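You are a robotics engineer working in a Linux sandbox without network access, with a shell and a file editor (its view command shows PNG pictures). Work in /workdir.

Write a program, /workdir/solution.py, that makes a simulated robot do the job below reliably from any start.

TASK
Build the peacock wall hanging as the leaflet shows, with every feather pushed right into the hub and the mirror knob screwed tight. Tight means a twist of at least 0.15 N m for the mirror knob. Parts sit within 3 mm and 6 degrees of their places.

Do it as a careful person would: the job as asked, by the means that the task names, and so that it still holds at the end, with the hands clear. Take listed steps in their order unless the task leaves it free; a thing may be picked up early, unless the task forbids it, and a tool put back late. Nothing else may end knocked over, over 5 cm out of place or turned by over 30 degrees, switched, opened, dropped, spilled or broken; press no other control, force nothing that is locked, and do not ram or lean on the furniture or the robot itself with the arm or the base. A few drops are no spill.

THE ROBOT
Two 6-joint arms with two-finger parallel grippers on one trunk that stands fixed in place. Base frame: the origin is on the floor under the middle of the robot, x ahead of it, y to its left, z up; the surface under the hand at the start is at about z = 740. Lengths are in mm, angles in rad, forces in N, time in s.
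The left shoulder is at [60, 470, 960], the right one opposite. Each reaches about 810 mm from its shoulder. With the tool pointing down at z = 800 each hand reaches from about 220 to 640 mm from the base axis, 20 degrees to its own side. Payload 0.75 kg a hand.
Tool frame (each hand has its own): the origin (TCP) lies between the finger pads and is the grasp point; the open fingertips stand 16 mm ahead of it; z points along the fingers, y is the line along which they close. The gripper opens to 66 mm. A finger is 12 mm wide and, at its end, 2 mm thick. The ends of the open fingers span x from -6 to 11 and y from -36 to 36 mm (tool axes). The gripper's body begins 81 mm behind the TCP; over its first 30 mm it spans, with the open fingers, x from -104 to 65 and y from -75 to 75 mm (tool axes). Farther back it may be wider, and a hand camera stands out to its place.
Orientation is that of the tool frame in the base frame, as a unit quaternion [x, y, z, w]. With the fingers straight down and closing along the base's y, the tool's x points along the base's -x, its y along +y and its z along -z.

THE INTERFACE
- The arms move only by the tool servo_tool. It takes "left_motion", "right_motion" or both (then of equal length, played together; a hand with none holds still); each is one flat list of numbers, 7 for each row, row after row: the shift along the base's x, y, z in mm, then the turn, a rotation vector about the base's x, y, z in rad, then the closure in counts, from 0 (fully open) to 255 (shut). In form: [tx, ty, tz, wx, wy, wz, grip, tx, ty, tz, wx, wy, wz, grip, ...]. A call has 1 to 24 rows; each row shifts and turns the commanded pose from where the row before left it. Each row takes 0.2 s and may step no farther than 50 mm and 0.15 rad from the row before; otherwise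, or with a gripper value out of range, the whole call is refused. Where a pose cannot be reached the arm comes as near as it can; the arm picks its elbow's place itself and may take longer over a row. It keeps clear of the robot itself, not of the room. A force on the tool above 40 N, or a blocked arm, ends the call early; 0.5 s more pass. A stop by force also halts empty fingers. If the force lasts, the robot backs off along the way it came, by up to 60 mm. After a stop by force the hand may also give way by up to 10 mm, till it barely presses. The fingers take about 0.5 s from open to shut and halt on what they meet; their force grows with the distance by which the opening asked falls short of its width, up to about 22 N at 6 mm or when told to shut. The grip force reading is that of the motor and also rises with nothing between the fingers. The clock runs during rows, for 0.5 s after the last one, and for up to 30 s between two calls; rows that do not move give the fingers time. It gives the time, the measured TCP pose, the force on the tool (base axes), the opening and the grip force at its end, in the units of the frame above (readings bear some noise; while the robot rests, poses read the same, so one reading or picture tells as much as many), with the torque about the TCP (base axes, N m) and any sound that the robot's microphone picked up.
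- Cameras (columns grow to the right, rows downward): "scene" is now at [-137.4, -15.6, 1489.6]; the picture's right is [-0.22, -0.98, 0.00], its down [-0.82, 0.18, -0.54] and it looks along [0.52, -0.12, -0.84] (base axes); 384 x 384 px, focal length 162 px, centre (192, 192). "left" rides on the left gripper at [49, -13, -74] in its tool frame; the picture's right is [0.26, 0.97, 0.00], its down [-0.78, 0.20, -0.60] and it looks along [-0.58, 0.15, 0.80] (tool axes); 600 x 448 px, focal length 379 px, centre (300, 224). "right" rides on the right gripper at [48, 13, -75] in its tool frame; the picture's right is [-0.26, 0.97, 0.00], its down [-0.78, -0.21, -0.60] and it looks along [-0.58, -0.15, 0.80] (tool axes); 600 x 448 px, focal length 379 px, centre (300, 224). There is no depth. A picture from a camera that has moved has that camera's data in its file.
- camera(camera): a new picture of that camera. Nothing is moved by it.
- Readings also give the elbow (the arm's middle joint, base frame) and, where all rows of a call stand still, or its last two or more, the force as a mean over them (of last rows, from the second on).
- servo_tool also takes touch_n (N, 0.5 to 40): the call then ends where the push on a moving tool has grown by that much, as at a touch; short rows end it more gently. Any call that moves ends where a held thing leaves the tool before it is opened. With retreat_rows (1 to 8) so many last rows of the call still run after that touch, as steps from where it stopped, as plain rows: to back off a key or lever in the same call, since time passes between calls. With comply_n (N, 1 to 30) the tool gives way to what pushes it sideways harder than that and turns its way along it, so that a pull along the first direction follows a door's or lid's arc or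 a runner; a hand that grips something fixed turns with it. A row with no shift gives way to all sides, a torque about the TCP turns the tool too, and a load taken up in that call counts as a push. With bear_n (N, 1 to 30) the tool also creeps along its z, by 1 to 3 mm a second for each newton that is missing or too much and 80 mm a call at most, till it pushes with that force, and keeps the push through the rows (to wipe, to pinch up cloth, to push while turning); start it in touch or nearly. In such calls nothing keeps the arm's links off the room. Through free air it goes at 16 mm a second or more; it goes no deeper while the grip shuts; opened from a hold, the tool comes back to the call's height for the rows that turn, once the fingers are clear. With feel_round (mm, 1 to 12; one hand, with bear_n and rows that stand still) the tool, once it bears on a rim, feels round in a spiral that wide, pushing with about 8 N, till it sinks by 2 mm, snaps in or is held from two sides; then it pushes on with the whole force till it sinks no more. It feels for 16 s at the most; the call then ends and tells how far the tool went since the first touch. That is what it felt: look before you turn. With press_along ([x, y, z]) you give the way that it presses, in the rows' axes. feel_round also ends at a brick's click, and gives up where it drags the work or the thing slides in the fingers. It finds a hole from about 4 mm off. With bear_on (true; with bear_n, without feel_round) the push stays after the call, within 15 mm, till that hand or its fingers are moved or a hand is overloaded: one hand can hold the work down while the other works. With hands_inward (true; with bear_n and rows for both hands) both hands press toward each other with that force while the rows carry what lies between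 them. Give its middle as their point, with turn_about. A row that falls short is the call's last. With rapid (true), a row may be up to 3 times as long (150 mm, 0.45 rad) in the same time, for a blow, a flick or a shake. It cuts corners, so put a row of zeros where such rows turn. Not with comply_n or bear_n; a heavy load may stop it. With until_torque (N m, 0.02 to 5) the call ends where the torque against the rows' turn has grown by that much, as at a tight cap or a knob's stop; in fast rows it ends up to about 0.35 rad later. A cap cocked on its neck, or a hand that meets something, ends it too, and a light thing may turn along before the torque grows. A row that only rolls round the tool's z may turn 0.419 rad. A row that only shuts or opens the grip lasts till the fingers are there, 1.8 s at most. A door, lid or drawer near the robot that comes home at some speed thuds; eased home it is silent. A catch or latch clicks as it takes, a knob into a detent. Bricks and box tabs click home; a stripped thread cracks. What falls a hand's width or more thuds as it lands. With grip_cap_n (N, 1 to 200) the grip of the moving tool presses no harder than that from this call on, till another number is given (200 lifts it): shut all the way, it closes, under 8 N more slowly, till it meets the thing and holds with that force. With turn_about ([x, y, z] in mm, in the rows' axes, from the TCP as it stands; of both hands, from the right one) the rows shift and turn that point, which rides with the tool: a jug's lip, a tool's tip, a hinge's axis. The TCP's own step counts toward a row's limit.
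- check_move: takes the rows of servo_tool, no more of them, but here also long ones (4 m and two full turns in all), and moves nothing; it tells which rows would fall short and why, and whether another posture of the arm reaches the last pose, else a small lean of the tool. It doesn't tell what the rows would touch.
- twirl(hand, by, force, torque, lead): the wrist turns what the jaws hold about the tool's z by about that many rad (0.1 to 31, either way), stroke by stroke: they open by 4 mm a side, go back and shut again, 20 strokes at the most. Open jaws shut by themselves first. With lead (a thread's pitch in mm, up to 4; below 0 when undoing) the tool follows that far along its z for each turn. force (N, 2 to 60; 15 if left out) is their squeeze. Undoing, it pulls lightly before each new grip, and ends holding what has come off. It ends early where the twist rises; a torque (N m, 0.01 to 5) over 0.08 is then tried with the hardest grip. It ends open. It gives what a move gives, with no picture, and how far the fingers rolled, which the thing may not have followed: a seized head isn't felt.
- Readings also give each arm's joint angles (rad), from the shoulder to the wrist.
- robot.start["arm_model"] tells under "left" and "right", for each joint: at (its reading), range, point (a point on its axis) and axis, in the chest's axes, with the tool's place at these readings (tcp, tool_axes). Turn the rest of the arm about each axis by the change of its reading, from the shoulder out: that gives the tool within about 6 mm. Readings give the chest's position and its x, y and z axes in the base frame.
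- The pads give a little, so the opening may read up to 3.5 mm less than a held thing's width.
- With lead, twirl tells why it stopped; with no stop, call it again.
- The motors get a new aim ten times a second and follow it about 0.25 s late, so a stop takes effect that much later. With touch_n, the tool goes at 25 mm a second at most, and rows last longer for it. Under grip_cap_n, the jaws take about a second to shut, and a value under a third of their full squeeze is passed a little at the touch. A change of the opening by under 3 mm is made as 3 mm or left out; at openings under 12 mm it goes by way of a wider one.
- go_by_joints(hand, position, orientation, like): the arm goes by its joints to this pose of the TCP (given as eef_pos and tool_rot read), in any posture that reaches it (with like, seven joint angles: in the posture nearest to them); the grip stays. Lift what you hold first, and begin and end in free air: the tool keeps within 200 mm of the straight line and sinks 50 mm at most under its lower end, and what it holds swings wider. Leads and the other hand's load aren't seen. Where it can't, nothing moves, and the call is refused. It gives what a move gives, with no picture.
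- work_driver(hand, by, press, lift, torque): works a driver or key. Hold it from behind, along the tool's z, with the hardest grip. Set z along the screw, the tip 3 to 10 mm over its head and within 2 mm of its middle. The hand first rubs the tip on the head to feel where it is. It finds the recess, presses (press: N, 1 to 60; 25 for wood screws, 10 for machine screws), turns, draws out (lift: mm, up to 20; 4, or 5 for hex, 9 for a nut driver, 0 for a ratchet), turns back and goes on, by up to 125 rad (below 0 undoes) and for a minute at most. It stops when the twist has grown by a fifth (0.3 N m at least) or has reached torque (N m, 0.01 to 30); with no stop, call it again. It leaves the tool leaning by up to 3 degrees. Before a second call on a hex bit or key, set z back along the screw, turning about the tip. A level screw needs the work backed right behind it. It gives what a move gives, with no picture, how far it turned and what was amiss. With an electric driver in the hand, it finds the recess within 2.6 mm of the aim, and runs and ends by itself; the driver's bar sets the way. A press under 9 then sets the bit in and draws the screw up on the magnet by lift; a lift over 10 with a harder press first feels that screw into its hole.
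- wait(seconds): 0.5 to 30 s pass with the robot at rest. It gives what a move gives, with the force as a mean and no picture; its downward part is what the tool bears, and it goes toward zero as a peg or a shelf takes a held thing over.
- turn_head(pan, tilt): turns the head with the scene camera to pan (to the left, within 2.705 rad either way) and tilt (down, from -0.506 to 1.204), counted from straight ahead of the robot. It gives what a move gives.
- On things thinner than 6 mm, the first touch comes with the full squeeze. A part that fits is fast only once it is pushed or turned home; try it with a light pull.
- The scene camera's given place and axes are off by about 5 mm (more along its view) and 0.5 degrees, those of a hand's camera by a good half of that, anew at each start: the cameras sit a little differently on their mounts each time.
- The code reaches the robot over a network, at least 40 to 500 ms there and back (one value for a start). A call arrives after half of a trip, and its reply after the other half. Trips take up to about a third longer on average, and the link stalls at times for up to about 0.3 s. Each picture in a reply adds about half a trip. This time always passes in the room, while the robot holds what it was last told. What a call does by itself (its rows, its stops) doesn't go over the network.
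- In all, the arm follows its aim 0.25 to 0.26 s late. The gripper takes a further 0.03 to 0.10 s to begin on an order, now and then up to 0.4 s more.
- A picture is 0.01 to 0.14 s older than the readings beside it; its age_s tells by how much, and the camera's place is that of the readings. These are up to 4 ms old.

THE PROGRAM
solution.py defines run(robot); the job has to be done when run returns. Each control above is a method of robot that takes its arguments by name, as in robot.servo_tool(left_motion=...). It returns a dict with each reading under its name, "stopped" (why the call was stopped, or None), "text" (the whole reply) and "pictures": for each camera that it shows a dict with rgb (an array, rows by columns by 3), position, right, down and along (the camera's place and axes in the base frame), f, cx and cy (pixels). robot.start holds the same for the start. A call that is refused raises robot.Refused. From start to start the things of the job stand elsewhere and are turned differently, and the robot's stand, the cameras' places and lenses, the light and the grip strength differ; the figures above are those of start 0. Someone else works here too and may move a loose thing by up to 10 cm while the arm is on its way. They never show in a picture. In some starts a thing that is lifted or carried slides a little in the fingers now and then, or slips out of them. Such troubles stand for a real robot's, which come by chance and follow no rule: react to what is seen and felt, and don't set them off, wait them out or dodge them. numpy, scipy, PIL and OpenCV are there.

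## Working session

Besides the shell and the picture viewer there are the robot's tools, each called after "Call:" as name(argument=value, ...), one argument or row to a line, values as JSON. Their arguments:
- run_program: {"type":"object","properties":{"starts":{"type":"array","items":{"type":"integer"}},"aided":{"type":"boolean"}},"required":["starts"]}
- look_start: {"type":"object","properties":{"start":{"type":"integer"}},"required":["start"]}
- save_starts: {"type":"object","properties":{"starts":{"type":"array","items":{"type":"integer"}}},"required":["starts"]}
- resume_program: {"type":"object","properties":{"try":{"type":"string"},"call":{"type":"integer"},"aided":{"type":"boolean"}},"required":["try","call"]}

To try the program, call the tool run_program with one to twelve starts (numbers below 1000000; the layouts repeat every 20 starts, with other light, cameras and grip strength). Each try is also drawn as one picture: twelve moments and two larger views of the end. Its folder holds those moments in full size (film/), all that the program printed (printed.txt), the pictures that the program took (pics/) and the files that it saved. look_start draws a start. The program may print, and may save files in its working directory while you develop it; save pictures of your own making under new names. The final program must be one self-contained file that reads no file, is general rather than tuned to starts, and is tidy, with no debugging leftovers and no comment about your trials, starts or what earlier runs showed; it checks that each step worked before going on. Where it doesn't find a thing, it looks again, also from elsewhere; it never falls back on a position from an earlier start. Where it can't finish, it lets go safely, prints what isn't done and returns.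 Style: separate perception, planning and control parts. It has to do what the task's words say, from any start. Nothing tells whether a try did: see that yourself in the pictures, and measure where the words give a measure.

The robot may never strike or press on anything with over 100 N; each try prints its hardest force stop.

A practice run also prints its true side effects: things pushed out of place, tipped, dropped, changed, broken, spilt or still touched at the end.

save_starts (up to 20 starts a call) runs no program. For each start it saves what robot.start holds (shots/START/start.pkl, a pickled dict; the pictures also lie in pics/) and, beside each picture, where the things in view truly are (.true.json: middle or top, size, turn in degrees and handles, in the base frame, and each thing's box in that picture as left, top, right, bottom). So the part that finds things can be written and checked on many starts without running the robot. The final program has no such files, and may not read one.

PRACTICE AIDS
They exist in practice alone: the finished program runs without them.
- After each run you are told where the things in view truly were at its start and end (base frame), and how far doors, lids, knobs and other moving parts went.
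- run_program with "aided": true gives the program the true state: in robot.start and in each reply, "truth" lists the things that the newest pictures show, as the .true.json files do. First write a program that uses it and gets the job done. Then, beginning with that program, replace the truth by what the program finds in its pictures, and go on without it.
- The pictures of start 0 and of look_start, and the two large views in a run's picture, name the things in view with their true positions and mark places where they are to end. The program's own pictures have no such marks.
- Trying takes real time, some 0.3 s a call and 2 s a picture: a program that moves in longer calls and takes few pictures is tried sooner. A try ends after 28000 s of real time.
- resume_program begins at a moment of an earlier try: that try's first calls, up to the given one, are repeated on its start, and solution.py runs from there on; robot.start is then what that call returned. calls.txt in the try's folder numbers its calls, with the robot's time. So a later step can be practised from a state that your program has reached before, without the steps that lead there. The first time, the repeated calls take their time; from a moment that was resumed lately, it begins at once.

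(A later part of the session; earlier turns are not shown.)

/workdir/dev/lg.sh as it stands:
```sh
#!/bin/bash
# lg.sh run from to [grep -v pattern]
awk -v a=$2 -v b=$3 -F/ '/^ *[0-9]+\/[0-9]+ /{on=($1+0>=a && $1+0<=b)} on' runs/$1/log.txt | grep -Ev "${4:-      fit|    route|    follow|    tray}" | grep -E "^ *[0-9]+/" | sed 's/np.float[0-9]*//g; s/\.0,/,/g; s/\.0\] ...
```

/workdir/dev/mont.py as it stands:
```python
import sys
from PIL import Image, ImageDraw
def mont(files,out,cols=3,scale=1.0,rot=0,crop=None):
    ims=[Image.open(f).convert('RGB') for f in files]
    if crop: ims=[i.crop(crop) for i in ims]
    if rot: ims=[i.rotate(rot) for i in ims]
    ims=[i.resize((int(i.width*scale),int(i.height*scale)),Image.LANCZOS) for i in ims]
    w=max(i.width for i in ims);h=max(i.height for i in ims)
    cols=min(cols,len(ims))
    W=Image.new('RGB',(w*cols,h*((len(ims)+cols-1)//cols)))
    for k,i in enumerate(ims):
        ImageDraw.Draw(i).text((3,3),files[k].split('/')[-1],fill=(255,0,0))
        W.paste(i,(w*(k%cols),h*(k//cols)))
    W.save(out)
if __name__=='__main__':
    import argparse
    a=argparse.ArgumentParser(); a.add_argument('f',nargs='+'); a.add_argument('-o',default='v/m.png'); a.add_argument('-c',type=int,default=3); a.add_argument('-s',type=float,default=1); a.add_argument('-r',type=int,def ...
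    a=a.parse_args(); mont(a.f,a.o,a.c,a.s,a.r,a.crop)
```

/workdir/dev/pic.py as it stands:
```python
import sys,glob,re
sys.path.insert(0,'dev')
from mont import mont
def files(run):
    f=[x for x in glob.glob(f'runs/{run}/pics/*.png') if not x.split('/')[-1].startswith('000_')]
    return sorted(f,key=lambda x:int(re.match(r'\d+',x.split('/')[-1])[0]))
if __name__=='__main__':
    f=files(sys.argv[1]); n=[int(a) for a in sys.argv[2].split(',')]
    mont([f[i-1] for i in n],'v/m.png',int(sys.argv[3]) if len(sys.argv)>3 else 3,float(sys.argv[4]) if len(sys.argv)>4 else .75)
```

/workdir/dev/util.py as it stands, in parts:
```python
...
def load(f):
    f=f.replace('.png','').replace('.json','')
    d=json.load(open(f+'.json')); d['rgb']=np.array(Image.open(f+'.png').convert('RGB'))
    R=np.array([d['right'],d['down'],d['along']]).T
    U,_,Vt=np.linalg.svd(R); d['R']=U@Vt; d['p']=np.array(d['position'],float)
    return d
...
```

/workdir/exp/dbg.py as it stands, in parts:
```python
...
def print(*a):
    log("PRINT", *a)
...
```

Call:
run_program(
  starts=[50,52,66,67,79,76,63,75,78,60,65,71],
  aided=true,
)

```text
start 50: the program ran to its end; ended at 1904 s after 936 calls; force stops 0; side effects: none; picture: runs/041_start50/film.png
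truly, at the start (base frame, mm): peacock board middle [421.0, -4.0, 766.0], turned 162.0 degrees; long feather middle [299.0, 315.0, 750.0], turned -87.0 degrees; short feather middle [329.0, -242.0, 750.0], turned 167.0 degrees; long feather middle [357.0, 318.0, 750.0], turned -87.0 degrees; short feather middle [341.0, -319.0, 750.0], turned -3.0 degrees; long feather middle [414.0, 321.0, 750.0], turned -87.0 degrees; short feather middle [338.0, -375.0, 750.0], turned -3.0 degrees; long feather middle [472.0, 324.0, 750.0], turned -87.0 degrees; short feather middle [336.0, -431.0, 750.0], turned -3.0 degrees; long feather middle [671.0, 310.0, 745.0], turned -130.0 degrees; peacock wing middle [434.0, -290.0, 750.0], turned -73.0 degrees; peacock wing middle [527.0, -267.0, 750.0], turned 23.0 degrees; peacock body middle [513.0, -422.0, 750.0], turned -93.0 degrees; mirror knob middle [411.0, -417.0, 752.0], turned -93.0 degrees; peacock piece tray middle [440.0, -352.0, 746.0], turned -93.0 degrees; long feather tray middle [414.0, 321.0, 746.0], turned -87.0 degrees
truly, at the end (base frame, mm): peacock board middle [357.0, 15.0, 766.0], turned 166.0 degrees; long feather middle [348.0, -24.0, 755.0], turned -104.0 degrees; short feather middle [415.0, 15.0, 755.0], turned -42.0 degrees; long feather middle [299.0, 9.0, 755.0], turned -144.0 degrees; short feather middle [375.0, -5.0, 755.0], turned -85.0 degrees; long feather middle [446.0, 24.0, 755.0], turned -24.0 degrees; short feather middle [306.0, 40.0, 755.0], turned -163.0 degrees; long feather middle [283.0, 64.0, 755.0], turned 177.0 degrees; short feather middle [333.0, 5.0, 755.0], turned -124.0 degrees; long feather middle [406.0, -18.0, 755.0], turned -64.0 degrees; peacock wing middle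 [402.0, 68.0, 770.0], turned 166.0 degrees; peacock wing middle [342.0, 83.0, 770.0], turned 167.0 degrees; peacock body middle [363.0, 45.0, 780.0], turned 166.0 degrees; mirror knob middle [371.0, 70.0, 792.0], turned -167.0 degrees; peacock piece tray middle [441.0, -355.0, 746.0], turned -92.0 degrees; long feather tray middle [414.0, 321.0, 746.0], turned -87.0 degrees
 102/036 the fingers missed the short feather
 123/042 stopped in row 11 (right hand): the held thing left the tool; the 
 207/067 the fingers missed the short feather
 415/131 stopped in row 4 (left hand): the held thing left the tool; the co
 433/137 stopped in row 15 (left hand): the held thing left the tool; the c
 500/157 stopped in row 4 (right hand): the held thing left the tool; the c
 936/223 The peacock is built, and its knob is tight.
{'approach': 2, 'refit short feather': 2, 'press long feather': 1, 'alias 0 4': 1, 'enter left wing': 2} moves 29 [936, 223] real 2889 cpu 101

start 52: the program ran to its end; ended at 1746 s after 875 calls; force stops 0; side effects: none; picture: runs/041_start52/film.png
truly, at the start (base frame, mm): peacock board middle [510.0, -46.0, 766.0], turned -169.0 degrees; long feather middle [364.0, 259.0, 750.0], turned -86.0 degrees; short feather middle [410.0, -251.0, 750.0], turned 164.0 degrees; long feather middle [422.0, 263.0, 750.0], turned -86.0 degrees; short feather middle [395.0, -316.0, 750.0], turned 158.0 degrees; long feather middle [480.0, 267.0, 750.0], turned -86.0 degrees; short feather middle [406.0, -385.0, 750.0], turned -5.0 degrees; long feather middle [537.0, 271.0, 750.0], turned -86.0 degrees; short feather middle [401.0, -440.0, 750.0], turned -5.0 degrees; long feather middle [736.0, 340.0, 745.0], turned -136.0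 degrees; peacock wing middle [477.0, -317.0, 750.0], turned -4.0 degrees; peacock wing middle [602.0, -361.0, 750.0], turned -171.0 degrees; peacock body middle [578.0, -439.0, 750.0], turned -95.0 degrees; peacock piece tray middle [508.0, -365.0, 746.0], turned -95.0 degrees; long feather tray middle [480.0, 267.0, 746.0], turned -86.0 degrees
truly, at the end (base frame, mm): peacock board middle [381.0, -4.0, 766.0], turned -163.0 degrees; long feather middle [293.0, -1.0, 755.0], turned -152.0 degrees; short feather middle [431.0, 24.0, 755.0], turned -14.0 degrees; long feather middle [453.0, 49.0, 755.0], turned 7.0 degrees; short feather middle [406.0, -13.0, 755.0], turned -54.0 degrees; long feather middle [439.0, -8.0, 755.0], turned -33.0 degrees; short feather middle [325.0, -9.0, 755.0], turned -130.0 degrees; long feather middle [337.0, -40.0, 755.0], turned -110.0 degrees; short feather middle [366.0, -25.0, 755.0], turned -91.0 degrees; long feather middle [394.0, -43.0, 755.0], turned -73.0 degrees; peacock wing middle [393.0, 64.0, 770.0], turned -162.0 degrees; peacock wing middle [333.0, 46.0, 770.0], turned -163.0 degrees; peacock body middle [371.0, 25.0, 780.0], turned -164.0 degrees; mirror knob middle [365.0, 50.0, 792.0], turned -112.0 degrees; peacock piece tray middle [508.0, -365.0, 746.0], turned -95.0 degrees; long feather tray middle [480.0, 267.0, 746.0], turned -86.0 degrees
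 875/211 The peacock is built, and its knob is tight.
{'enter long feather': 1, 'approach': 3, 'refit long feather': 3} moves 28 [875, 211] real 2747 cpu 190

start 66: the program ran to its end; ended at 1478 s after 804 calls; force stops 0; side effects: none; picture: runs/041_start66/film.png
truly, at the start (base frame, mm): peacock board middle [502.0, 119.0, 766.0], turned -164.0 degrees; long feather middle [365.0, 491.0, 750.0], turned -98.0 degrees; short feather middle [403.0, -134.0, 750.0], turned -2.0 degrees; long feather middle [422.0, 483.0, 750.0], turned -98.0 degrees; short feather middle [400.0, -190.0, 750.0], turned -2.0 degrees; long feather middle [479.0, 475.0, 750.0], turned -98.0 degrees; short feather middle [398.0, -246.0, 750.0], turned -2.0 degrees; long feather middle [537.0, 467.0, 750.0], turned -98.0 degrees; short feather middle [396.0, -302.0, 750.0], turned -2.0 degrees; long feather middle [707.0, 431.0, 745.0], turned 45.0 degrees; peacock wing middle [489.0, -127.0, 750.0], turned -64.0 degrees; peacock wing middle [573.0, -210.0, 750.0], turned 80.0 degrees; peacock body middle [573.0, -292.0, 750.0], turned -92.0 degrees; mirror knob middle [471.0, -287.0, 752.0], turned -92.0 degrees; long feather tray middle [479.0, 475.0, 746.0], turned -98.0 degrees; peacock piece tray middle [499.0, -222.0, 746.0], turned -92.0 degrees
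truly, at the end (base frame, mm): peacock board middle [406.0, 137.0, 766.0], turned -160.0 degrees; long feather middle [362.0, 100.0, 755.0], turned -110.0 degrees; short feather middle [453.0, 168.0, 755.0], turned -10.0 degrees; long feather middle [420.0, 99.0, 755.0], turned -70.0 degrees; short feather middle [391.0, 116.0, 755.0], turned -88.0 degrees; long feather middle [474.0, 194.0, 755.0], turned 10.0 degrees; short feather middle [432.0, 130.0, 755.0], turned -50.0 degrees; long feather middle [317.0, 137.0, 755.0], turned -150.0 degrees; short feather middle [350.0, 130.0, 755.0], turned -128.0 degrees; long feather middle [463.0, 137.0, 755.0], turned -30.0 degrees; peacock wing middle [414.0, 206.0, 770.0], turned -161.0 degrees; peacock wing middle [355.0, 185.0, 770.0], turned -160.0 degrees; peacock body middle [394.0, 165.0, 779.0], turned -160.0 degrees; mirror knob middle [386.0, 191.0, 791.0], turned 56.0 degrees; long feather tray middle [479.0, 475.0, 746.0], turned -98.0 degrees; peacock piece tray middle [499.0, -222.0, 746.0], turned -92.0 degrees
 804/184 The peacock is built, and its knob is tight.
{'approach': 2} moves 26 [804, 184] real 2356 cpu 81

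start 67: the program ran to its end; ended at 1426 s after 816 calls; force stops 0; side effects: none; picture: runs/041_start67/film.png
truly, at the start (base frame, mm): peacock board middle [492.0, -14.0, 766.0], turned 173.0 degrees; long feather middle [370.0, 341.0, 750.0], turned -96.0 degrees; short feather middle [411.0, -282.0, 750.0], turned -3.0 degrees; long feather middle [428.0, 336.0, 750.0], turned -96.0 degrees; short feather middle [408.0, -338.0, 750.0], turned -3.0 degrees; long feather middle [486.0, 330.0, 750.0], turned -96.0 degrees; short feather middle [405.0, -394.0, 750.0], turned -3.0 degrees; long feather middle [543.0, 324.0, 750.0], turned -96.0 degrees; short feather middle [402.0, -450.0, 750.0], turned -3.0 degrees; long feather middle [719.0, 305.0, 745.0], turned -126.0 degrees; peacock wing middle [494.0, -283.0, 750.0], turned 159.0 degrees; peacock wing middle [588.0, -279.0, 750.0], turned -116.0 degrees; peacock body middle [579.0, -443.0, 750.0], turned -93.0 degrees; mirror knob middle [477.0, -436.0, 752.0], turned -93.0 degrees; peacock piece tray middle [507.0, -371.0, 746.0], turned -93.0 degrees
truly, at the end (base frame, mm): peacock board middle [385.0, -62.0, 766.0], turned -177.0 degrees; long feather middle [387.0, -103.0, 755.0], turned -87.0 degrees; short feather middle [329.0, -54.0, 755.0], turned -145.0 degrees; long feather middle [332.0, -86.0, 755.0], turned -126.0 degrees; short feather middle [364.0, -80.0, 755.0], turned -106.0 degrees; long feather middle [300.0, -39.0, 755.0], turned -165.0 degrees; long feather middle [467.0, -27.0, 755.0], turned -7.0 degrees; long feather middle [440.0, -80.0, 755.0], turned -48.0 degrees; peacock wing middle [412.0, 1.0, 770.0], turned -177.0 degrees; peacock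 wing middle [350.0, -3.0, 770.0], turned -176.0 degrees; peacock body middle [382.0, -32.0, 780.0], turned -177.0 degrees; mirror knob middle [381.0, -6.0, 792.0], turned -95.0 degrees; peacock piece tray middle [507.0, -371.0, 746.0], turned -93.0 degrees; long feather tray middle [486.0, 330.0, 746.0], turned -96.0 degrees
 187/061 stopped in row 13 (left hand): the held thing left the tool; the c
 816/194 The peacock is built, and its knob is tight.
{'press short feather': 1, 'press long feather': 1, 'alias 0 1': 1, 'refit long feather': 1} moves 24 [816, 194] real 2256 cpu 107

start 79: the program ran to its end; ended at 1888 s after 946 calls; force stops 0; side effects: none; picture: runs/041_start79/film.png
truly, at the start (base frame, mm): peacock board middle [496.0, -16.0, 766.0], turned -6.0 degrees; long feather middle [367.0, 312.0, 750.0], turned -87.0 degrees; short feather middle [381.0, -281.0, 750.0], turned 3.0 degrees; long feather middle [425.0, 315.0, 750.0], turned -87.0 degrees; short feather middle [384.0, -340.0, 750.0], turned 162.0 degrees; long feather middle [483.0, 319.0, 750.0], turned -87.0 degrees; short feather middle [387.0, -393.0, 750.0], turned 3.0 degrees; long feather middle [541.0, 322.0, 750.0], turned -87.0 degrees; short feather middle [391.0, -449.0, 750.0], turned 3.0 degrees; long feather middle [742.0, 288.0, 745.0], turned 136.0 degrees; peacock wing middle [494.0, -309.0, 750.0], turned -87.0 degrees; peacock wing middle [584.0, -255.0, 750.0], turned -162.0 degrees; peacock body middle [566.0, -422.0, 750.0], turned -87.0 degrees; mirror knob middle [464.0, -426.0, 752.0], turned -87.0 degrees; long feather tray middle [483.0, 318.0, 746.0], turned -87.0 degrees; peacock piece tray middle [486.0, -359.0, 746.0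], turned -87.0 degrees
truly, at the end (base frame, mm): peacock board middle [410.0, -121.0, 766.0], turned -6.0 degrees; long feather middle [358.0, -94.0, 755.0], turned 123.0 degrees; short feather middle [390.0, -104.0, 755.0], turned 104.0 degrees; long feather middle [467.0, -106.0, 755.0], turned 44.0 degrees; short feather middle [354.0, -128.0, 755.0], turned 145.0 degrees; long feather middle [324.0, -143.0, 755.0], turned 165.0 degrees; long feather middle [415.0, -81.0, 755.0], turned 84.0 degrees; long feather middle [490.0, -158.0, 755.0], turned 5.0 degrees; peacock wing middle [373.0, -179.0, 770.0], turned -6.0 degrees; peacock wing middle [435.0, -185.0, 770.0], turned -5.0 degrees; peacock body middle [408.0, -151.0, 780.0], turned -6.0 degrees; peacock piece tray middle [485.0, -365.0, 746.0], turned -88.0 degrees; long feather tray middle [483.0, 319.0, 746.0], turned -87.0 degrees
 170/054 the seat is out of reach with this grasp
 333/104 stopped in row 17 (left hand): the held thing left the tool; the c
 946/238 The peacock is built, and its knob is tight.
{'approach': 1, 'refit left wing': 1, 'refit short feather': 3, 'refit long feather': 4} moves 34 [946, 238] real 2803 cpu 129

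start 76: the program ran to its end; ended at 1452 s after 831 calls; force stops 0; side effects: none; picture: runs/041_start76/film.png
truly, at the start (base frame, mm): peacock board middle [504.0, 96.0, 766.0], turned 170.0 degrees; long feather middle [379.0, 388.0, 750.0], turned -90.0 degrees; short feather middle [395.0, -176.0, 750.0], turned 3.0 degrees; long feather middle [437.0, 388.0, 750.0], turned -90.0 degrees; short feather middle [398.0, -231.0, 750.0], turned 3.0 degrees; long feather middle [495.0, 387.0, 750.0], turned -90.0 degrees; short feather middle [401.0, -287.0, 750.0], turned 3.0 degrees; long feather middle [553.0, 387.0, 750.0], turned -90.0 degrees; short feather middle [405.0, -343.0, 750.0], turned 3.0 degrees; long feather middle [704.0, 461.0, 745.0], turned -130.0 degrees; peacock wing middle [513.0, -243.0, 750.0], turned 122.0 degrees; peacock wing middle [596.0, -201.0, 750.0], turned -87.0 degrees; peacock body middle [580.0, -316.0, 750.0], turned -87.0 degrees; peacock piece tray middle [500.0, -254.0, 746.0], turned -87.0 degrees; long feather tray middle [495.0, 387.0, 746.0], turned -90.0 degrees
truly, at the end (base frame, mm): peacock board middle [381.0, -7.0, 766.0], turned 171.0 degrees; long feather middle [303.0, 35.0, 755.0], turned -178.0 degrees; short feather middle [358.0, -19.0, 755.0], turned -117.0 degrees; long feather middle [468.0, 10.0, 755.0], turned -19.0 degrees; short feather middle [401.0, -25.0, 755.0], turned -79.0 degrees; long feather middle [324.0, -18.0, 755.0], turned -139.0 degrees; short feather middle [438.0, -2.0, 755.0], turned -39.0 degrees; long feather middle [375.0, -46.0, 755.0], turned -99.0 degrees; short feather middle [329.0, 14.0, 755.0], turned -156.0 degrees; long feather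 middle [432.0, -35.0, 755.0], turned -59.0 degrees; peacock wing middle [422.0, 50.0, 770.0], turned 171.0 degrees; peacock wing middle [360.0, 59.0, 770.0], turned 171.0 degrees; peacock body middle [385.0, 24.0, 780.0], turned 172.0 degrees; mirror knob middle [390.0, 50.0, 792.0], turned -115.0 degrees; long feather tray middle [495.0, 387.0, 746.0], turned -90.0 degrees; peacock piece tray middle [500.0, -254.0, 746.0], turned -87.0 degrees
 424/125 the left wing does not go in
 831/191 The peacock is built, and its knob is tight.
{'alias 0 6': 1, 'enter left wing': 5, 'approach': 1} moves 23 [831, 191] real 2362 cpu 91

start 63: the program ran to its end; ended at 1352 s after 670 calls; force stops 0; side effects: none; picture: runs/041_start63/film.png
truly, at the start (base frame, mm): peacock board middle [481.0, 7.0, 766.0], turned 5.0 degrees; long feather middle [369.0, 314.0, 750.0], turned -82.0 degrees; short feather middle [400.0, -266.0, 750.0], turned 0.0 degrees; long feather middle [427.0, 322.0, 750.0], turned -82.0 degrees; short feather middle [400.0, -322.0, 750.0], turned 0.0 degrees; long feather middle [484.0, 330.0, 750.0], turned -82.0 degrees; short feather middle [400.0, -378.0, 750.0], turned 0.0 degrees; long feather middle [542.0, 338.0, 750.0], turned -82.0 degrees; short feather middle [400.0, -434.0, 750.0], turned 0.0 degrees; long feather middle [599.0, 346.0, 750.0], turned -82.0 degrees; peacock wing middle [487.0, -268.0, 750.0], turned -176.0 degrees; peacock wing middle [599.0, -303.0, 750.0], turned -90.0 degrees; peacock body middle [577.0, -417.0, 750.0], turned -90.0 degrees; peacock piece tray middle [500.0, -350.0, 746.0], turned -90.0 degrees; long feather tray middle [484.0, 330.0, 746.0], turned -82.0 degrees
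truly, at the end (base frame, mm): peacock board middle [371.0, -41.0, 766.0], turned -5.0 degrees; long feather middle [374.0, -1.0, 755.0], turned 86.0 degrees; short feather middle [394.0, -27.0, 755.0], turned 65.0 degrees; long feather middle [285.0, -63.0, 755.0], turned 164.0 degrees; long feather middle [319.0, -15.0, 755.0], turned 125.0 degrees; long feather middle [427.0, -25.0, 755.0], turned 46.0 degrees; short feather middle [425.0, -58.0, 755.0], turned 26.0 degrees; long feather middle [452.0, -77.0, 755.0], turned 6.0 degrees; peacock wing middle [335.0, -100.0, 770.0], turned -5.0 degrees; peacock wing middle [397.0, -105.0, 770.0], turned -5.0 degrees; peacock body middle [370.0, -71.0, 780.0], turned -5.0 degrees; long feather tray middle [485.0, 330.0, 746.0], turned -82.0 degrees; peacock piece tray middle [500.0, -350.0, 746.0], turned -90.0 degrees
 670/159 The peacock is built, and its knob is tight.
{'press short feather': 1, 'approach': 1} moves 17 [670, 159] real 2303 cpu 69

start 75: the program ran to its end; ended at 1281 s after 740 calls; force stops 0; side effects: none; picture: runs/041_start75/film.png
truly, at the start (base frame, mm): peacock board middle [456.0, 67.0, 766.0], turned -90.0 degrees; long feather middle [346.0, 400.0, 750.0], turned -91.0 degrees; short feather middle [381.0, -195.0, 750.0], turned 29.0 degrees; long feather middle [404.0, 399.0, 750.0], turned -91.0 degrees; short feather middle [397.0, -244.0, 750.0], turned 2.0 degrees; long feather middle [462.0, 397.0, 750.0], turned -91.0 degrees; short feather middle [399.0, -300.0, 750.0], turned 2.0 degrees; long feather middle [520.0, 396.0, 750.0], turned -91.0 degrees; short feather middle [400.0, -356.0, 750.0], turned 2.0 degrees; long feather middle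 [687.0, 409.0, 745.0], turned -85.0 degrees; peacock wing middle [478.0, -218.0, 750.0], turned 29.0 degrees; peacock wing middle [562.0, -178.0, 750.0], turned 70.0 degrees; peacock body middle [576.0, -335.0, 750.0], turned -88.0 degrees; mirror knob middle [474.0, -336.0, 752.0], turned -88.0 degrees; peacock piece tray middle [498.0, -270.0, 746.0], turned -88.0 degrees
truly, at the end (base frame, mm): peacock board middle [336.0, 71.0, 766.0], turned -96.0 degrees; long feather middle [376.0, 68.0, 755.0], turned -6.0 degrees; short feather middle [330.0, 128.0, 755.0], turned 54.0 degrees; long feather middle [351.0, 16.0, 755.0], turned -45.0 degrees; short feather middle [349.0, 49.0, 755.0], turned -26.0 degrees; long feather middle [316.0, 157.0, 755.0], turned 73.0 degrees; short feather middle [319.0, 18.0, 755.0], turned -64.0 degrees; long feather middle [363.0, 123.0, 755.0], turned 33.0 degrees; short feather middle [354.0, 92.0, 755.0], turned 14.0 degrees; long feather middle [298.0, -8.0, 755.0], turned -85.0 degrees; peacock wing middle [279.0, 109.0, 770.0], turned -96.0 degrees; peacock wing middle [272.0, 47.0, 770.0], turned -96.0 degrees; peacock body middle [307.0, 74.0, 780.0], turned -96.0 degrees; mirror knob middle [280.0, 77.0, 792.0], turned -103.0 degrees; long feather tray middle [462.0, 397.0, 746.0], turned -91.0 degrees; peacock piece tray middle [498.0, -270.0, 746.0], turned -88.0 degrees
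 740/174 The peacock is built, and its knob is tight.
{'enter short feather': 1, 'press short feather': 1, 'approach': 2, 'refit long feather': 1} moves 22 [740, 174] real 2427 cpu 72

start 78: the program ran to its end; ended at 1470 s after 835 calls; force stops 0; side effects: none; picture: runs/041_start78/film.png
truly, at the start (base frame, mm): peacock board middle [472.0, -3.0, 766.0], turned -94.0 degrees; long feather middle [371.0, 335.0, 750.0], turned -87.0 degrees; short feather middle [396.0, -218.0, 750.0], turned -1.0 degrees; long feather middle [429.0, 338.0, 750.0], turned -87.0 degrees; short feather middle [395.0, -274.0, 750.0], turned -1.0 degrees; long feather middle [487.0, 340.0, 750.0], turned -87.0 degrees; short feather middle [394.0, -330.0, 750.0], turned -1.0 degrees; long feather middle [545.0, 343.0, 750.0], turned -87.0 degrees; short feather middle [393.0, -386.0, 750.0], turned -1.0 degrees; long feather middle [698.0, 411.0, 745.0], turned -101.0 degrees; peacock wing middle [503.0, -218.0, 750.0], turned -14.0 degrees; peacock wing middle [594.0, -258.0, 750.0], turned -91.0 degrees; peacock body middle [570.0, -372.0, 750.0], turned -91.0 degrees; mirror knob middle [467.0, -369.0, 752.0], turned -91.0 degrees; peacock piece tray middle [494.0, -303.0, 746.0], turned -91.0 degrees; long feather tray middle [487.0, 340.0, 746.0], turned -87.0 degrees
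truly, at the end (base frame, mm): peacock board middle [324.0, 55.0, 766.0], turned -100.0 degrees; long feather middle [363.0, 47.0, 755.0], turned -10.0 degrees; short feather middle [321.0, 111.0, 755.0], turned 48.0 degrees; long feather middle [335.0, -2.0, 755.0], turned -49.0 degrees; short feather middle [343.0, 74.0, 755.0], turned 10.0 degrees; long feather middle [354.0, 104.0, 755.0], turned 29.0 degrees; short feather middle [335.0, 31.0, 755.0], turned -29.0 degrees; long feather middle [311.0, 142.0, 755.0], turned 67.0 degrees; short feather middle [301.0, 3.0, 755.0], turned -70.0 degrees; long feather middle [278.0, -22.0, 755.0], turned -92.0 degrees; peacock wing middle [268.0, 97.0, 770.0], turned -100.0 degrees; peacock wing middle [257.0, 35.0, 770.0], turned -100.0 degrees; peacock body middle [294.0, 59.0, 780.0], turned -100.0 degrees; mirror knob middle [268.0, 65.0, 792.0], turned -81.0 degrees; long feather tray middle [487.0, 340.0, 746.0], turned -87.0 degrees; peacock piece tray middle [494.0, -303.0, 746.0], turned -91.0 degrees
 298/093 the fingers missed the long feather
 312/098 the fingers missed the long feather
 432/134 the board does not show
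 487/151 the board does not show
 835/201 The peacock is built, and its knob is tight.
{'refit short feather': 1, 'refit long feather': 1} moves 25 [835, 201] real 2681 cpu 90

start 60: the program ran to its end; ended at 1202 s after 692 calls; force stops 0; side effects: none; picture: runs/041_start60/film.png
truly, at the start (base frame, mm): peacock board middle [408.0, -76.0, 766.0], turned 9.0 degrees; long feather middle [252.0, 247.0, 750.0], turned -91.0 degrees; long feather middle [310.0, 247.0, 750.0], turned -91.0 degrees; long feather middle [368.0, 246.0, 750.0], turned -91.0 degrees; short feather middle [300.0, -378.0, 750.0], turned 0.0 degrees; long feather middle [426.0, 245.0, 750.0], turned -91.0 degrees; short feather middle [300.0, -434.0, 750.0], turned 0.0 degrees; long feather middle [645.0, 282.0, 745.0], turned -51.0 degrees; peacock wing middle [411.0, -301.0, 750.0], turned -90.0 degrees; peacock wing middle [499.0, -303.0, 750.0], turned -90.0 degrees; peacock body middle [477.0, -417.0, 750.0], turned -90.0 degrees; mirror knob middle [374.0, -416.0, 752.0], turned -90.0 degrees; peacock piece tray middle [400.0, -350.0, 746.0], turned -90.0 degrees; long feather tray middle [368.0, 246.0, 746.0], turned -91.0 degrees; peacock leaflet middle [691.0, 2.0, 873.0], turned -90.0 degrees
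truly, at the end (base frame, mm): peacock board middle [344.0, -59.0, 766.0], turned 3.0 degrees; long feather middle [342.0, -19.0, 755.0], turned 93.0 degrees; short feather middle [399.0, -68.0, 755.0], turned 33.0 degrees; long feather middle [262.0, -93.0, 755.0], turned 173.0 degrees; short feather middle [365.0, -42.0, 755.0], turned 73.0 degrees; long feather middle [288.0, -40.0, 755.0], turned 132.0 degrees; short feather middle [289.0, -74.0, 755.0], turned 153.0 degrees; long feather middle [398.0, -36.0, 755.0], turned 53.0 degrees; short feather middle [321.0, -45.0, 755.0], turned 113.0 degrees; long feather middle [429.0, -85.0, 755.0], turned 13.0 degrees; peacock wing middle [316.0, -122.0, 770.0], turned 3.0 degrees; peacock body middle [346.0, -89.0, 780.0], turned 4.0 degrees; peacock piece tray middle [400.0, -350.0, 746.0], turned -90.0 degrees; long feather tray middle [368.0, 246.0, 746.0], turned -91.0 degrees
 307/098 the fingers did not get round the long feather
 692/170 The peacock is built, and its knob is tight.
{} moves 18 [692, 170] real 2037 cpu 78

start 65: the program ran to its end; ended at 3036 s after 1599 calls; force stops 1, the hardest at 40 N; side effects: none; picture: runs/041_start65/film.png
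truly, at the start (base frame, mm): peacock board middle [450.0, 102.0, 766.0], turned 10.0 degrees; long feather middle [322.0, 421.0, 750.0], turned -97.0 degrees; short feather middle [353.0, -171.0, 750.0], turned 169.0 degrees; long feather middle [380.0, 413.0, 750.0], turned -97.0 degrees; short feather middle [346.0, -222.0, 750.0], turned -4.0 degrees; long feather middle [437.0, 406.0, 750.0], turned -97.0 degrees; short feather middle [342.0, -278.0, 750.0], turned -4.0 degrees; long feather middle [495.0, 399.0, 750.0], turned -97.0 degrees; short feather middle [339.0, -334.0, 750.0], turned -4.0 degrees; long feather middle [553.0, 391.0, 750.0], turned -97.0 degrees; peacock wing middle [454.0, -250.0, 750.0], turned -106.0 degrees; peacock wing middle [552.0, -187.0, 750.0], turned -135.0 degrees; peacock body middle [516.0, -328.0, 750.0], turned -94.0 degrees; mirror knob middle [414.0, -320.0, 752.0], turned -94.0 degrees; peacock piece tray middle [444.0, -256.0, 746.0], turned -94.0 degrees; long feather tray middle [437.0, 406.0, 746.0], turned -97.0 degrees
truly, at the end (base frame, mm): peacock board middle [342.0, 66.0, 766.0], turned 10.0 degrees; long feather middle [283.0, 75.0, 755.0], turned 143.0 degrees; long feather middle [393.0, 96.0, 755.0], turned 59.0 degrees; long feather middle [334.0, 106.0, 755.0], turned 100.0 degrees; long feather middle [265.0, 20.0, 755.0], turned -178.0 degrees; peacock wing middle [322.0, 0.0, 770.0], turned 10.0 degrees; peacock body middle [349.0, 36.0, 780.0], turned 11.0 degrees; long feather tray middle [437.0, 406.0, 746.0], turned -97.0 degrees; peacock piece tray middle [444.0, -256.0, 746.0], turned -94.0 degrees
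  38/016 the board is not where it was
 450/144 stopped in row 5 (right hand): the force on the tool passed its li
 829/288 nothing in reach would help
1016/360 nothing in reach would help
1220/438 nothing in reach would help
1411/512 nothing in reach would help
1598/584 Giving up: nothing in reach would help
1599/584 Not done: the mirror knob, tightening the knob.
{'alias 3 4': 1, 'approach': 1, 'enter long feather': 1} moves 19 [1599, 584] real 2467 cpu 166

start 71: the program ran to its end; ended at 1420 s after 845 calls; force stops 0; side effects: none; picture: runs/041_start71/film.png
truly, at the start (base frame, mm): peacock board middle [472.0, 29.0, 766.0], turned -95.0 degrees; long feather middle [339.0, 379.0, 750.0], turned -100.0 degrees; short feather middle [331.0, -205.0, 750.0], turned -176.0 degrees; long feather middle [397.0, 369.0, 750.0], turned -100.0 degrees; short feather middle [350.0, -272.0, 750.0], turned 0.0 degrees; long feather middle [454.0, 359.0, 750.0], turned -100.0 degrees; short feather middle [350.0, -328.0, 750.0], turned 0.0 degrees; long feather middle [511.0, 348.0, 750.0], turned -100.0 degrees; short feather middle [350.0, -384.0, 750.0], turned 0.0 degrees; long feather middle [568.0, 338.0, 750.0], turned -100.0 degrees; peacock wing middle [448.0, -222.0, 750.0], turned -1.0 degrees; peacock wing middle [533.0, -281.0, 750.0], turned -32.0 degrees; peacock body middle [527.0, -367.0, 750.0], turned -90.0 degrees; mirror knob middle [424.0, -366.0, 752.0], turned -90.0 degrees; peacock piece tray middle [450.0, -300.0, 746.0], turned -90.0 degrees; long feather tray middle [454.0, 358.0, 746.0], turned -100.0 degrees
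truly, at the end (base frame, mm): peacock board middle [307.0, 78.0, 766.0], turned -95.0 degrees; long feather middle [348.0, 74.0, 755.0], turned -5.0 degrees; short feather middle [299.0, 135.0, 755.0], turned 57.0 degrees; long feather middle [285.0, 164.0, 755.0], turned 75.0 degrees; short feather middle [288.0, 24.0, 755.0], turned -67.0 degrees; long feather middle [270.0, -3.0, 755.0], turned -85.0 degrees; short feather middle [325.0, 98.0, 755.0], turned 13.0 degrees; long feather middle [322.0, 22.0, 755.0], turned -45.0 degrees; short feather middle [320.0, 54.0, 755.0], turned -26.0 degrees; long feather middle [332.0, 131.0, 755.0], turned 36.0 degrees; peacock wing middle [248.0, 115.0, 770.0], turned -96.0 degrees; peacock wing middle [243.0, 52.0, 770.0], turned -95.0 degrees; peacock body middle [277.0, 79.0, 780.0], turned -96.0 degrees; mirror knob middle [250.0, 83.0, 792.0], turned -96.0 degrees; long feather tray middle [454.0, 359.0, 746.0], turned -100.0 degrees; peacock piece tray middle [450.0, -300.0, 746.0], turned -90.0 degrees
 557/171 the board does not show
 845/198 The peacock is built, and its knob is tight.
{'enter body': 3, 'refit long feather': 2, 'refit short feather': 2} moves 23 [845, 198] real 2561 cpu 93
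```

```bash
cd /workdir && dev/lg.sh 041_start65 432 470 'fit|route|tray|check|review' 200 | head -30
```

```text
 433/139 follow board 388 580
 433/139 MOVE right knob [407.6 -322.1 743.5 | 0.0 0.0 10.7] w27 lean(0 -0) cost 0.0 seat 12 
 437/140 observe [('knob', [409, -322, 758], 11)]
 439/141 follow knob 59 79
 441/141 down [-0.5 0.2 0.3 | -0.0 -0.1 0] 45
 442/141 grip 25.2 27
 444/142 in hand 52 61 [0.5 -0.3 -1.7 | 0.1 -1.8 -0] 25.2
 444/142 carry [777, 777, 777, 777, 777, 777, 777, 777, 777, 777, 777, 777, 777, 784, 784, 784, 784, 789, 796, 803, 811, 818, 820, 822, 824, 827, 827, 827, 827, 827, 827, 827, 827]
 447/143 in hand 52 61 [0.1 0.0 0.1 | -0.1 1.1 -0] 25.2
 447/143 follow board 177 256
 447/143 sight [-1.3 -1.0 22.0 | -0.2 -1.0 0.5] board moved [0.2 0.3 -0.0 | 0.0 0.0 -0.1]
 449/144 in hand 54 61 [0.1 0.0 -0.3 | 0.1 -0.4 0] 25.2
 449/144 follow board 183 269
 449/144 sight [-0.4 -1.1 13.3 | -0.1 0.7 0.1] board moved [-0.2 0.2 0.0 | 0.0 0.0 0]
 450/144 STOP stopped in row 5 (right hand): the force on the tool passed its limit at 40 N (the readings are from after the stop); the commanded pose is now the measured one
 450/144 PRINT Setback: stopped in row 5 (right hand): the force on the tool passed its limit at 40 N (the readings are from after the stop); the commanded pose is now the measured one
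 456/145 follow board 368 507
 460/146 follow board 377 556
 462/147 follow board 405 606
 464/148 follow board 370 569
```

```bash
cd /workdir && sed -n 447,458p runs/041_start65/calls.txt | cut -c1-200; python3 dev/pic.py 041_start65 143,144,145,146 2 0.7; python3 - <<'E'
import pickle
T,S=pickle.load(open('/workdir/runs/041_start65/truth.pkl','rb'))
for n in sorted(T):
    k=[t for t in T[n] if 'knob' in t['name']]
    if k and n>140: print(n,k[0]['centre'],k[0].get('yaw'))
E
grep -n "KNOB_SEAT =" -B12 -A6 src/20_models.py | head -60; grep -n "def knob_shape" -A14 src/20_models.py
```

```text
447 759.5 s camera
448 761.0 s servo_tool
449 761.1 s camera
450 762.9 s servo_tool
451 763.6 s servo_tool
452 765.0 s servo_tool
453 766.9 s servo_tool
454 767.7 s go_by_joints
455 769.3 s servo_tool
456 769.3 s camera
457 775.2 s servo_tool
458 775.9 s servo_tool
141 [414.0, -320.0, 752.0] -94.0
142 [413.0, -320.0, 778.0] -94.0
143 [352.0, 11.0, 813.0] -94.0
144 [352.0, 11.0, 804.0] -94.0
145 [354.0, 13.0, 798.0] -90.0
146 [354.0, 13.0, 798.0] -90.0
147 [354.0, 13.0, 798.0] -90.0
148 [354.0, 13.0, 798.0] -90.0
149 [354.0, 13.0, 798.0] -90.0
150 [354.0, 13.0, 798.0] -90.0
151 [354.0, 13.0, 798.0] -90.0
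152 [354.0, 13.0, 798.0] -90.0
153 [354.0, 13.0, 798.0] -90.0
154 [354.0, 13.0, 798.0] -90.0
155 [354.0, 13.0, 798.0] -90.0
156 [354.0, 13.0, 798.0] -90.0
157 [354.0, 13.0, 798.0] -90.0
158 [354.0, 13.0, 798.0] -90.0
159 [354.0, 13.0, 798.0] -90.0
160 [354.0, 13.0, 798.0] -90.0
161 [354.0, 13.0, 798.0] -90.0
162 [354.0, 13.0, 798.0] -90.0
163 [354.0, 13.0, 798.0] -90.0
164 [354.0, 13.0, 798.0] -90.0
165 [354.0, 13.0, 798.0] -90.0
166 [354.0, 13.0, 798.0] -90.0
167 [354.0, 13.0, 798.0] -90.0
168 [354.0, 13.0, 798.0] -90.0
169 [354.0, 13.0, 798.0] -90.0
170 [354.0, 13.0, 798.0] -90.0
175 [354.0, 13.0, 798.0] -90.0
188 [354.0, 13.0, 798.0] -90.0
189 [354.0, 13.0, 798.0] -90.0
190 [354.0, 13.0, 798.0] -90.0
191 [354.0, 13.0, 798.0] -90.0
192 [354.0, 13.0, 798.0] -90.0
193 [354.0, 13.0, 798.0] -90.0
194 [354.0, 13.0, 798.0] -90.0
195 [354.0, 13.0, 798.0] -90.0
196 [354.0, 13.0, 798.0] -90.0
197 [354.0, 13.0, 798.0] -90.0
198 [354.0, 13.0, 798.0] -90.0
199 [354.0, 13.0, 798.0] -90.0
200 [354.0, 13.0, 798.0] -90.0
201 [354.0, 13.0, 798.0] -90.0
217 [354.0, 13.0, 798.0] -90.0
218 [354.0, 13.0, 798.0] -90.0
219 [354.0, 13.0, 798.0] -90.0
220 [354.0, 13.0, 798.0] -90.0
221 [354.0, 13.0, 798.0] -90.0
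222 [354.0, 13.0, 798.0] -90.0
223 [354.0, 13.0, 798.0] -90.0
224 [354.0, 13.0, 798.0] -90.0
225 [354.0, 13.0, 798.0] -90.0
226 [354.0, 13.0, 798.0] -90.0
227 [354.0, 13.0, 798.0] -90.0
228 [354.0, 13.0, 798.0] -90.0
229 [354.0, 13.0, 798.0] -90.0
230 [354.0, 13.0, 798.0] -90.0
231 [354.0, 13.0, 798.0] -90.0
232 [354.0, 13.0, 798.0] -90.0
233 [354.0, 13.0, 798.0] -90.0
234 [354.0, 13.0, 798.0] -90.0
235 [354.0, 13.0, 798.0] -90.0
236 [354.0, 13.0, 798.0] -90.0
237 [354.0, 13.0, 798.0] -90.0
238 [354.0, 13.0, 798.0] -90.0
239 [354.0, 13.0, 798.0] -90.0
244 [354.0, 13.0, 798.0] -90.0
257 [354.0, 13.0, 798.0] -90.0
258 [354.0, 13.0, 798.0] -90.0
259 [354.0, 13.0, 798.0] -90.0
260 [354.0, 13.0, 798.0] -90.0
261 [354.0, 13.0, 798.0] -90.0
262 [354.0, 13.0, 798.0] -90.0
263 [354.0, 13.0, 798.0] -90.0
264 [354.0, 13.0, 798.0] -90.0
265 [354.0, 13.0, 798.0] -90.0
266 [354.0, 13.0, 798.0] -90.0
268 [354.0, 13.0, 798.0] -90.0
269 [354.0, 13.0, 798.0] -90.0
270 [354.0, 13.0, 798.0] -90.0
271 [354.0, 13.0, 798.0] -90.0
289 [354.0, 13.0, 798.0] -90.0
290 [354.0, 13.0, 798.0] -90.0
291 [354.0, 13.0, 798.0] -90.0
292 [354.0, 13.0, 798.0] -90.0
293 [354.0, 13.0, 798.0] -90.0
294 [354.0, 13.0, 798.0] -90.0
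295 [354.0, 13.0, 798.0] -90.0
296 [354.0, 13.0, 798.0] -90.0
297 [354.0, 13.0, 798.0] -90.0
298 [354.0, 13.0, 798.0] -90.0
299 [354.0, 13.0, 798.0] -90.0
300 [354.0, 13.0, 798.0] -90.0
301 [354.0, 13.0, 798.0] -90.0
302 [354.0, 13.0, 798.0] -90.0
303 [354.0, 13.0, 798.0] -90.0
304 [354.0, 13.0, 798.0] -90.0
305 [354.0, 13.0, 798.0] -90.0
306 [354.0, 13.0, 798.0] -90.0
307 [354.0, 13.0, 798.0] -90.0
308 [354.0, 13.0, 798.0] -90.0
309 [354.0, 13.0, 798.0] -90.0
310 [354.0, 13.0, 798.0] -90.0
311 [354.0, 13.0, 798.0] -90.0
316 [354.0, 13.0, 798.0] -90.0
329 [354.0, 13.0, 798.0] -90.0
330 [354.0, 13.0, 798.0] -90.0
331 [354.0, 13.0, 798.0] -90.0
332 [354.0, 13.0, 798.0] -90.0
333 [354.0, 13.0, 798.0] -90.0
334 [354.0, 13.0, 798.0] -90.0
335 [354.0, 13.0, 798.0] -90.0
336 [354.0, 13.0, 798.0] -90.0
337 [354.0, 13.0, 798.0] -90.0
338 [354.0, 13.0, 798.0] -90.0
339 [354.0, 13.0, 798.0] -90.0
340 [354.0, 13.0, 798.0] -90.0
341 [354.0, 13.0, 798.0] -90.0
342 [354.0, 13.0, 798.0] -90.0
343 [354.0, 13.0, 798.0] -90.0
344 [354.0, 13.0, 798.0] -90.0
345 [354.0, 13.0, 798.0] -90.0
361 [354.0, 13.0, 798.0] -90.0
362 [354.0, 13.0, 798.0] -90.0
363 [354.0, 13.0, 798.0] -90.0
364 [354.0, 13.0, 798.0] -90.0
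365 [354.0, 13.0, 798.0] -90.0
366 [354.0, 13.0, 798.0] -90.0
367 [354.0, 13.0, 798.0] -90.0
368 [354.0, 13.0, 798.0] -90.0
369 [354.0, 13.0, 798.0] -90.0
370 [354.0, 13.0, 798.0] -90.0
371 [354.0, 13.0, 798.0] -90.0
372 [354.0, 13.0, 798.0] -90.0
373 [354.0, 13.0, 798.0] -90.0
374 [354.0, 13.0, 798.0] -90.0
375 [354.0, 13.0, 798.0] -90.0
376 [354.0, 13.0, 798.0] -90.0
377 [354.0, 13.0, 798.0] -90.0
378 [354.0, 13.0, 798.0] -90.0
379 [354.0, 13.0, 798.0] -90.0
380 [354.0, 13.0, 798.0] -90.0
381 [354.0, 13.0, 798.0] -90.0
382 [354.0, 13.0, 798.0] -90.0
383 [354.0, 13.0, 798.0] -90.0
388 [354.0, 13.0, 798.0] -90.0
401 [354.0, 13.0, 798.0] -90.0
402 [354.0, 13.0, 798.0] -90.0
403 [354.0, 13.0, 798.0] -90.0
404 [354.0, 13.0, 798.0] -90.0
405 [354.0, 13.0, 798.0] -90.0
406 [354.0, 13.0, 798.0] -90.0
407 [354.0, 13.0, 798.0] -90.0
408 [354.0, 13.0, 798.0] -90.0
409 [354.0, 13.0, 798.0] -90.0
410 [354.0, 13.0, 798.0] -90.0
412 [354.0, 13.0, 798.0] -90.0
413 [354.0, 13.0, 798.0] -90.0
414 [354.0, 13.0, 798.0] -90.0
415 [354.0, 13.0, 798.0] -90.0
439 [354.0, 13.0, 798.0] -90.0
440 [354.0, 13.0, 798.0] -90.0
441 [354.0, 13.0, 798.0] -90.0
442 [354.0, 13.0, 798.0] -90.0
443 [354.0, 13.0, 798.0] -90.0
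444 [354.0, 13.0, 798.0] -90.0
445 [354.0, 13.0, 798.0] -90.0
446 [354.0, 13.0, 798.0] -90.0
447 [354.0, 13.0, 798.0] -90.0
448 [354.0, 13.0, 798.0] -90.0
449 [354.0, 13.0, 798.0] -90.0
450 [354.0, 13.0, 798.0] -90.0
451 [354.0, 13.0, 798.0] -90.0
452 [354.0, 13.0, 798.0] -90.0
453 [354.0, 13.0, 798.0] -90.0
454 [354.0, 13.0, 798.0] -90.0
455 [354.0, 13.0, 798.0] -90.0
456 [354.0, 13.0, 798.0] -90.0
457 [354.0, 13.0, 798.0] -90.0
458 [354.0, 13.0, 798.0] -90.0
459 [354.0, 13.0, 798.0] -90.0
460 [354.0, 13.0, 798.0] -90.0
461 [354.0, 13.0, 798.0] -90.0
466 [354.0, 13.0, 798.0] -90.0
481 [354.0, 13.0, 798.0] -90.0
482 [354.0, 13.0, 798.0] -90.0
483 [354.0, 13.0, 798.0] -90.0
484 [354.0, 13.0, 798.0] -90.0
485 [354.0, 13.0, 798.0] -90.0
486 [354.0, 13.0, 798.0] -90.0
487 [354.0, 13.0, 798.0] -90.0
488 [354.0, 13.0, 798.0] -90.0
489 [354.0, 13.0, 798.0] -90.0
490 [354.0, 13.0, 798.0] -90.0
491 [354.0, 13.0, 798.0] -90.0
492 [354.0, 13.0, 798.0] -90.0
493 [354.0, 13.0, 798.0] -90.0
494 [354.0, 13.0, 798.0] -90.0
495 [354.0, 13.0, 798.0] -90.0
496 [354.0, 13.0, 798.0] -90.0
497 [354.0, 13.0, 798.0] -90.0
513 [354.0, 13.0, 798.0] -90.0
514 [354.0, 13.0, 798.0] -90.0
515 [354.0, 13.0, 798.0] -90.0
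516 [354.0, 13.0, 798.0] -90.0
517 [354.0, 13.0, 798.0] -90.0
518 [354.0, 13.0, 798.0] -90.0
519 [354.0, 13.0, 798.0] -90.0
520 [354.0, 13.0, 798.0] -90.0
521 [354.0, 13.0, 798.0] -90.0
522 [354.0, 13.0, 798.0] -90.0
523 [354.0, 13.0, 798.0] -90.0
524 [354.0, 13.0, 798.0] -90.0
525 [354.0, 13.0, 798.0] -90.0
526 [354.0, 13.0, 798.0] -90.0
527 [354.0, 13.0, 798.0] -90.0
528 [354.0, 13.0, 798.0] -90.0
529 [354.0, 13.0, 798.0] -90.0
530 [354.0, 13.0, 798.0] -90.0
531 [354.0, 13.0, 798.0] -90.0
532 [354.0, 13.0, 798.0] -90.0
533 [354.0, 13.0, 798.0] -90.0
534 [354.0, 13.0, 798.0] -90.0
535 [354.0, 13.0, 798.0] -90.0
540 [354.0, 13.0, 798.0] -90.0
553 [354.0, 13.0, 798.0] -90.0
554 [354.0, 13.0, 798.0] -90.0
555 [354.0, 13.0, 798.0] -90.0
556 [354.0, 13.0, 798.0] -90.0
557 [354.0, 13.0, 798.0] -90.0
559 [354.0, 13.0, 798.0] -90.0
560 [354.0, 13.0, 798.0] -90.0
561 [354.0, 13.0, 798.0] -90.0
562 [354.0, 13.0, 798.0] -90.0
564 [354.0, 13.0, 798.0] -90.0
565 [354.0, 13.0, 798.0] -90.0
566 [354.0, 13.0, 798.0] -90.0
567 [354.0, 13.0, 798.0] -90.0
391-def feather_seats(name, slots):
392-    return [Seat(name, flat(0, 0, 0, slot_angle(slot)) @ flat(SLOT_END, 0)) for slot in slots]
393-
394-
395-LEAFLET_STEPS = {
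396-    "the short feathers": feather_seats("short feather", (1, 3, 5, 7)),
397-    "the long feathers": feather_seats("long feather", (0, 2, 4, 6, 8)),
398-    "the wings": [Seat(name, flat(0, 0, HUB_HEIGHT), [WING_PEGS.mean(0) * (side, 1)], [PEG_TOP])
399-                  for name, side in (("right wing", 1), ("left wing", -1))],
400-    "the body": [Seat("body", flat(0, 0, HUB_HEIGHT + PART_THICKNESS), [STUD, DOWEL], [STUD_TOP, DOWEL_TOP])],
401-    "the mirror knob": [Seat("knob", flat(*STUD, HUB_HEIGHT + 2 * PART_THICKNESS), [(0, 0)], [STUD_TOP])]}
402-SEATS = [seat for seats in LEAFLET_STEPS.values() for seat in seats]
403:KNOB_SEAT = SEATS[-1]
404-
405-
406-@cache
407-def board_with(seats):
408-    shape = SHAPES["board"]
409-    for seat in seats:
240:def knob_shape():
241-    shape = Shape("knob", "gold", "gold")
242-    shape.round, shape.holes = True, [(0, 0)]
243-    shape.add_solid(ellipse((0, 0), KNOB_RADIUS), 0, KNOB_HEIGHT)
244-    shape.add_oval((0, 0), 13.2, 13.2, KNOB_HEIGHT, "gold", "grey", count=36, wall=KNOB_HEIGHT)
245-    shape.add_oval((0, 0), 8.85, 8.85, KNOB_HEIGHT, "mirror", "gold", count=48)
246-    return shape
247-
248-
249-def board_shape():
250-    """Its origin is the hub's centre on the board's face, and y runs up the middle of the fan."""
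251-    shape = Shape("board", ground="wood")
252-    shape.look_alikes = [flat(0, 0, 0, slot_angle(slot) - slot_angle(0)) for slot in (-2, -1, 1, 2)]
253-    edge = np.r_[ellipse((0, 0), 148, end=180, count=61), [(-148, -50), (-140, -58), (140, -58), (148, -50)]]
254-    shape.add_solid(edge, -BOARD_THICKNESS, 0)
```

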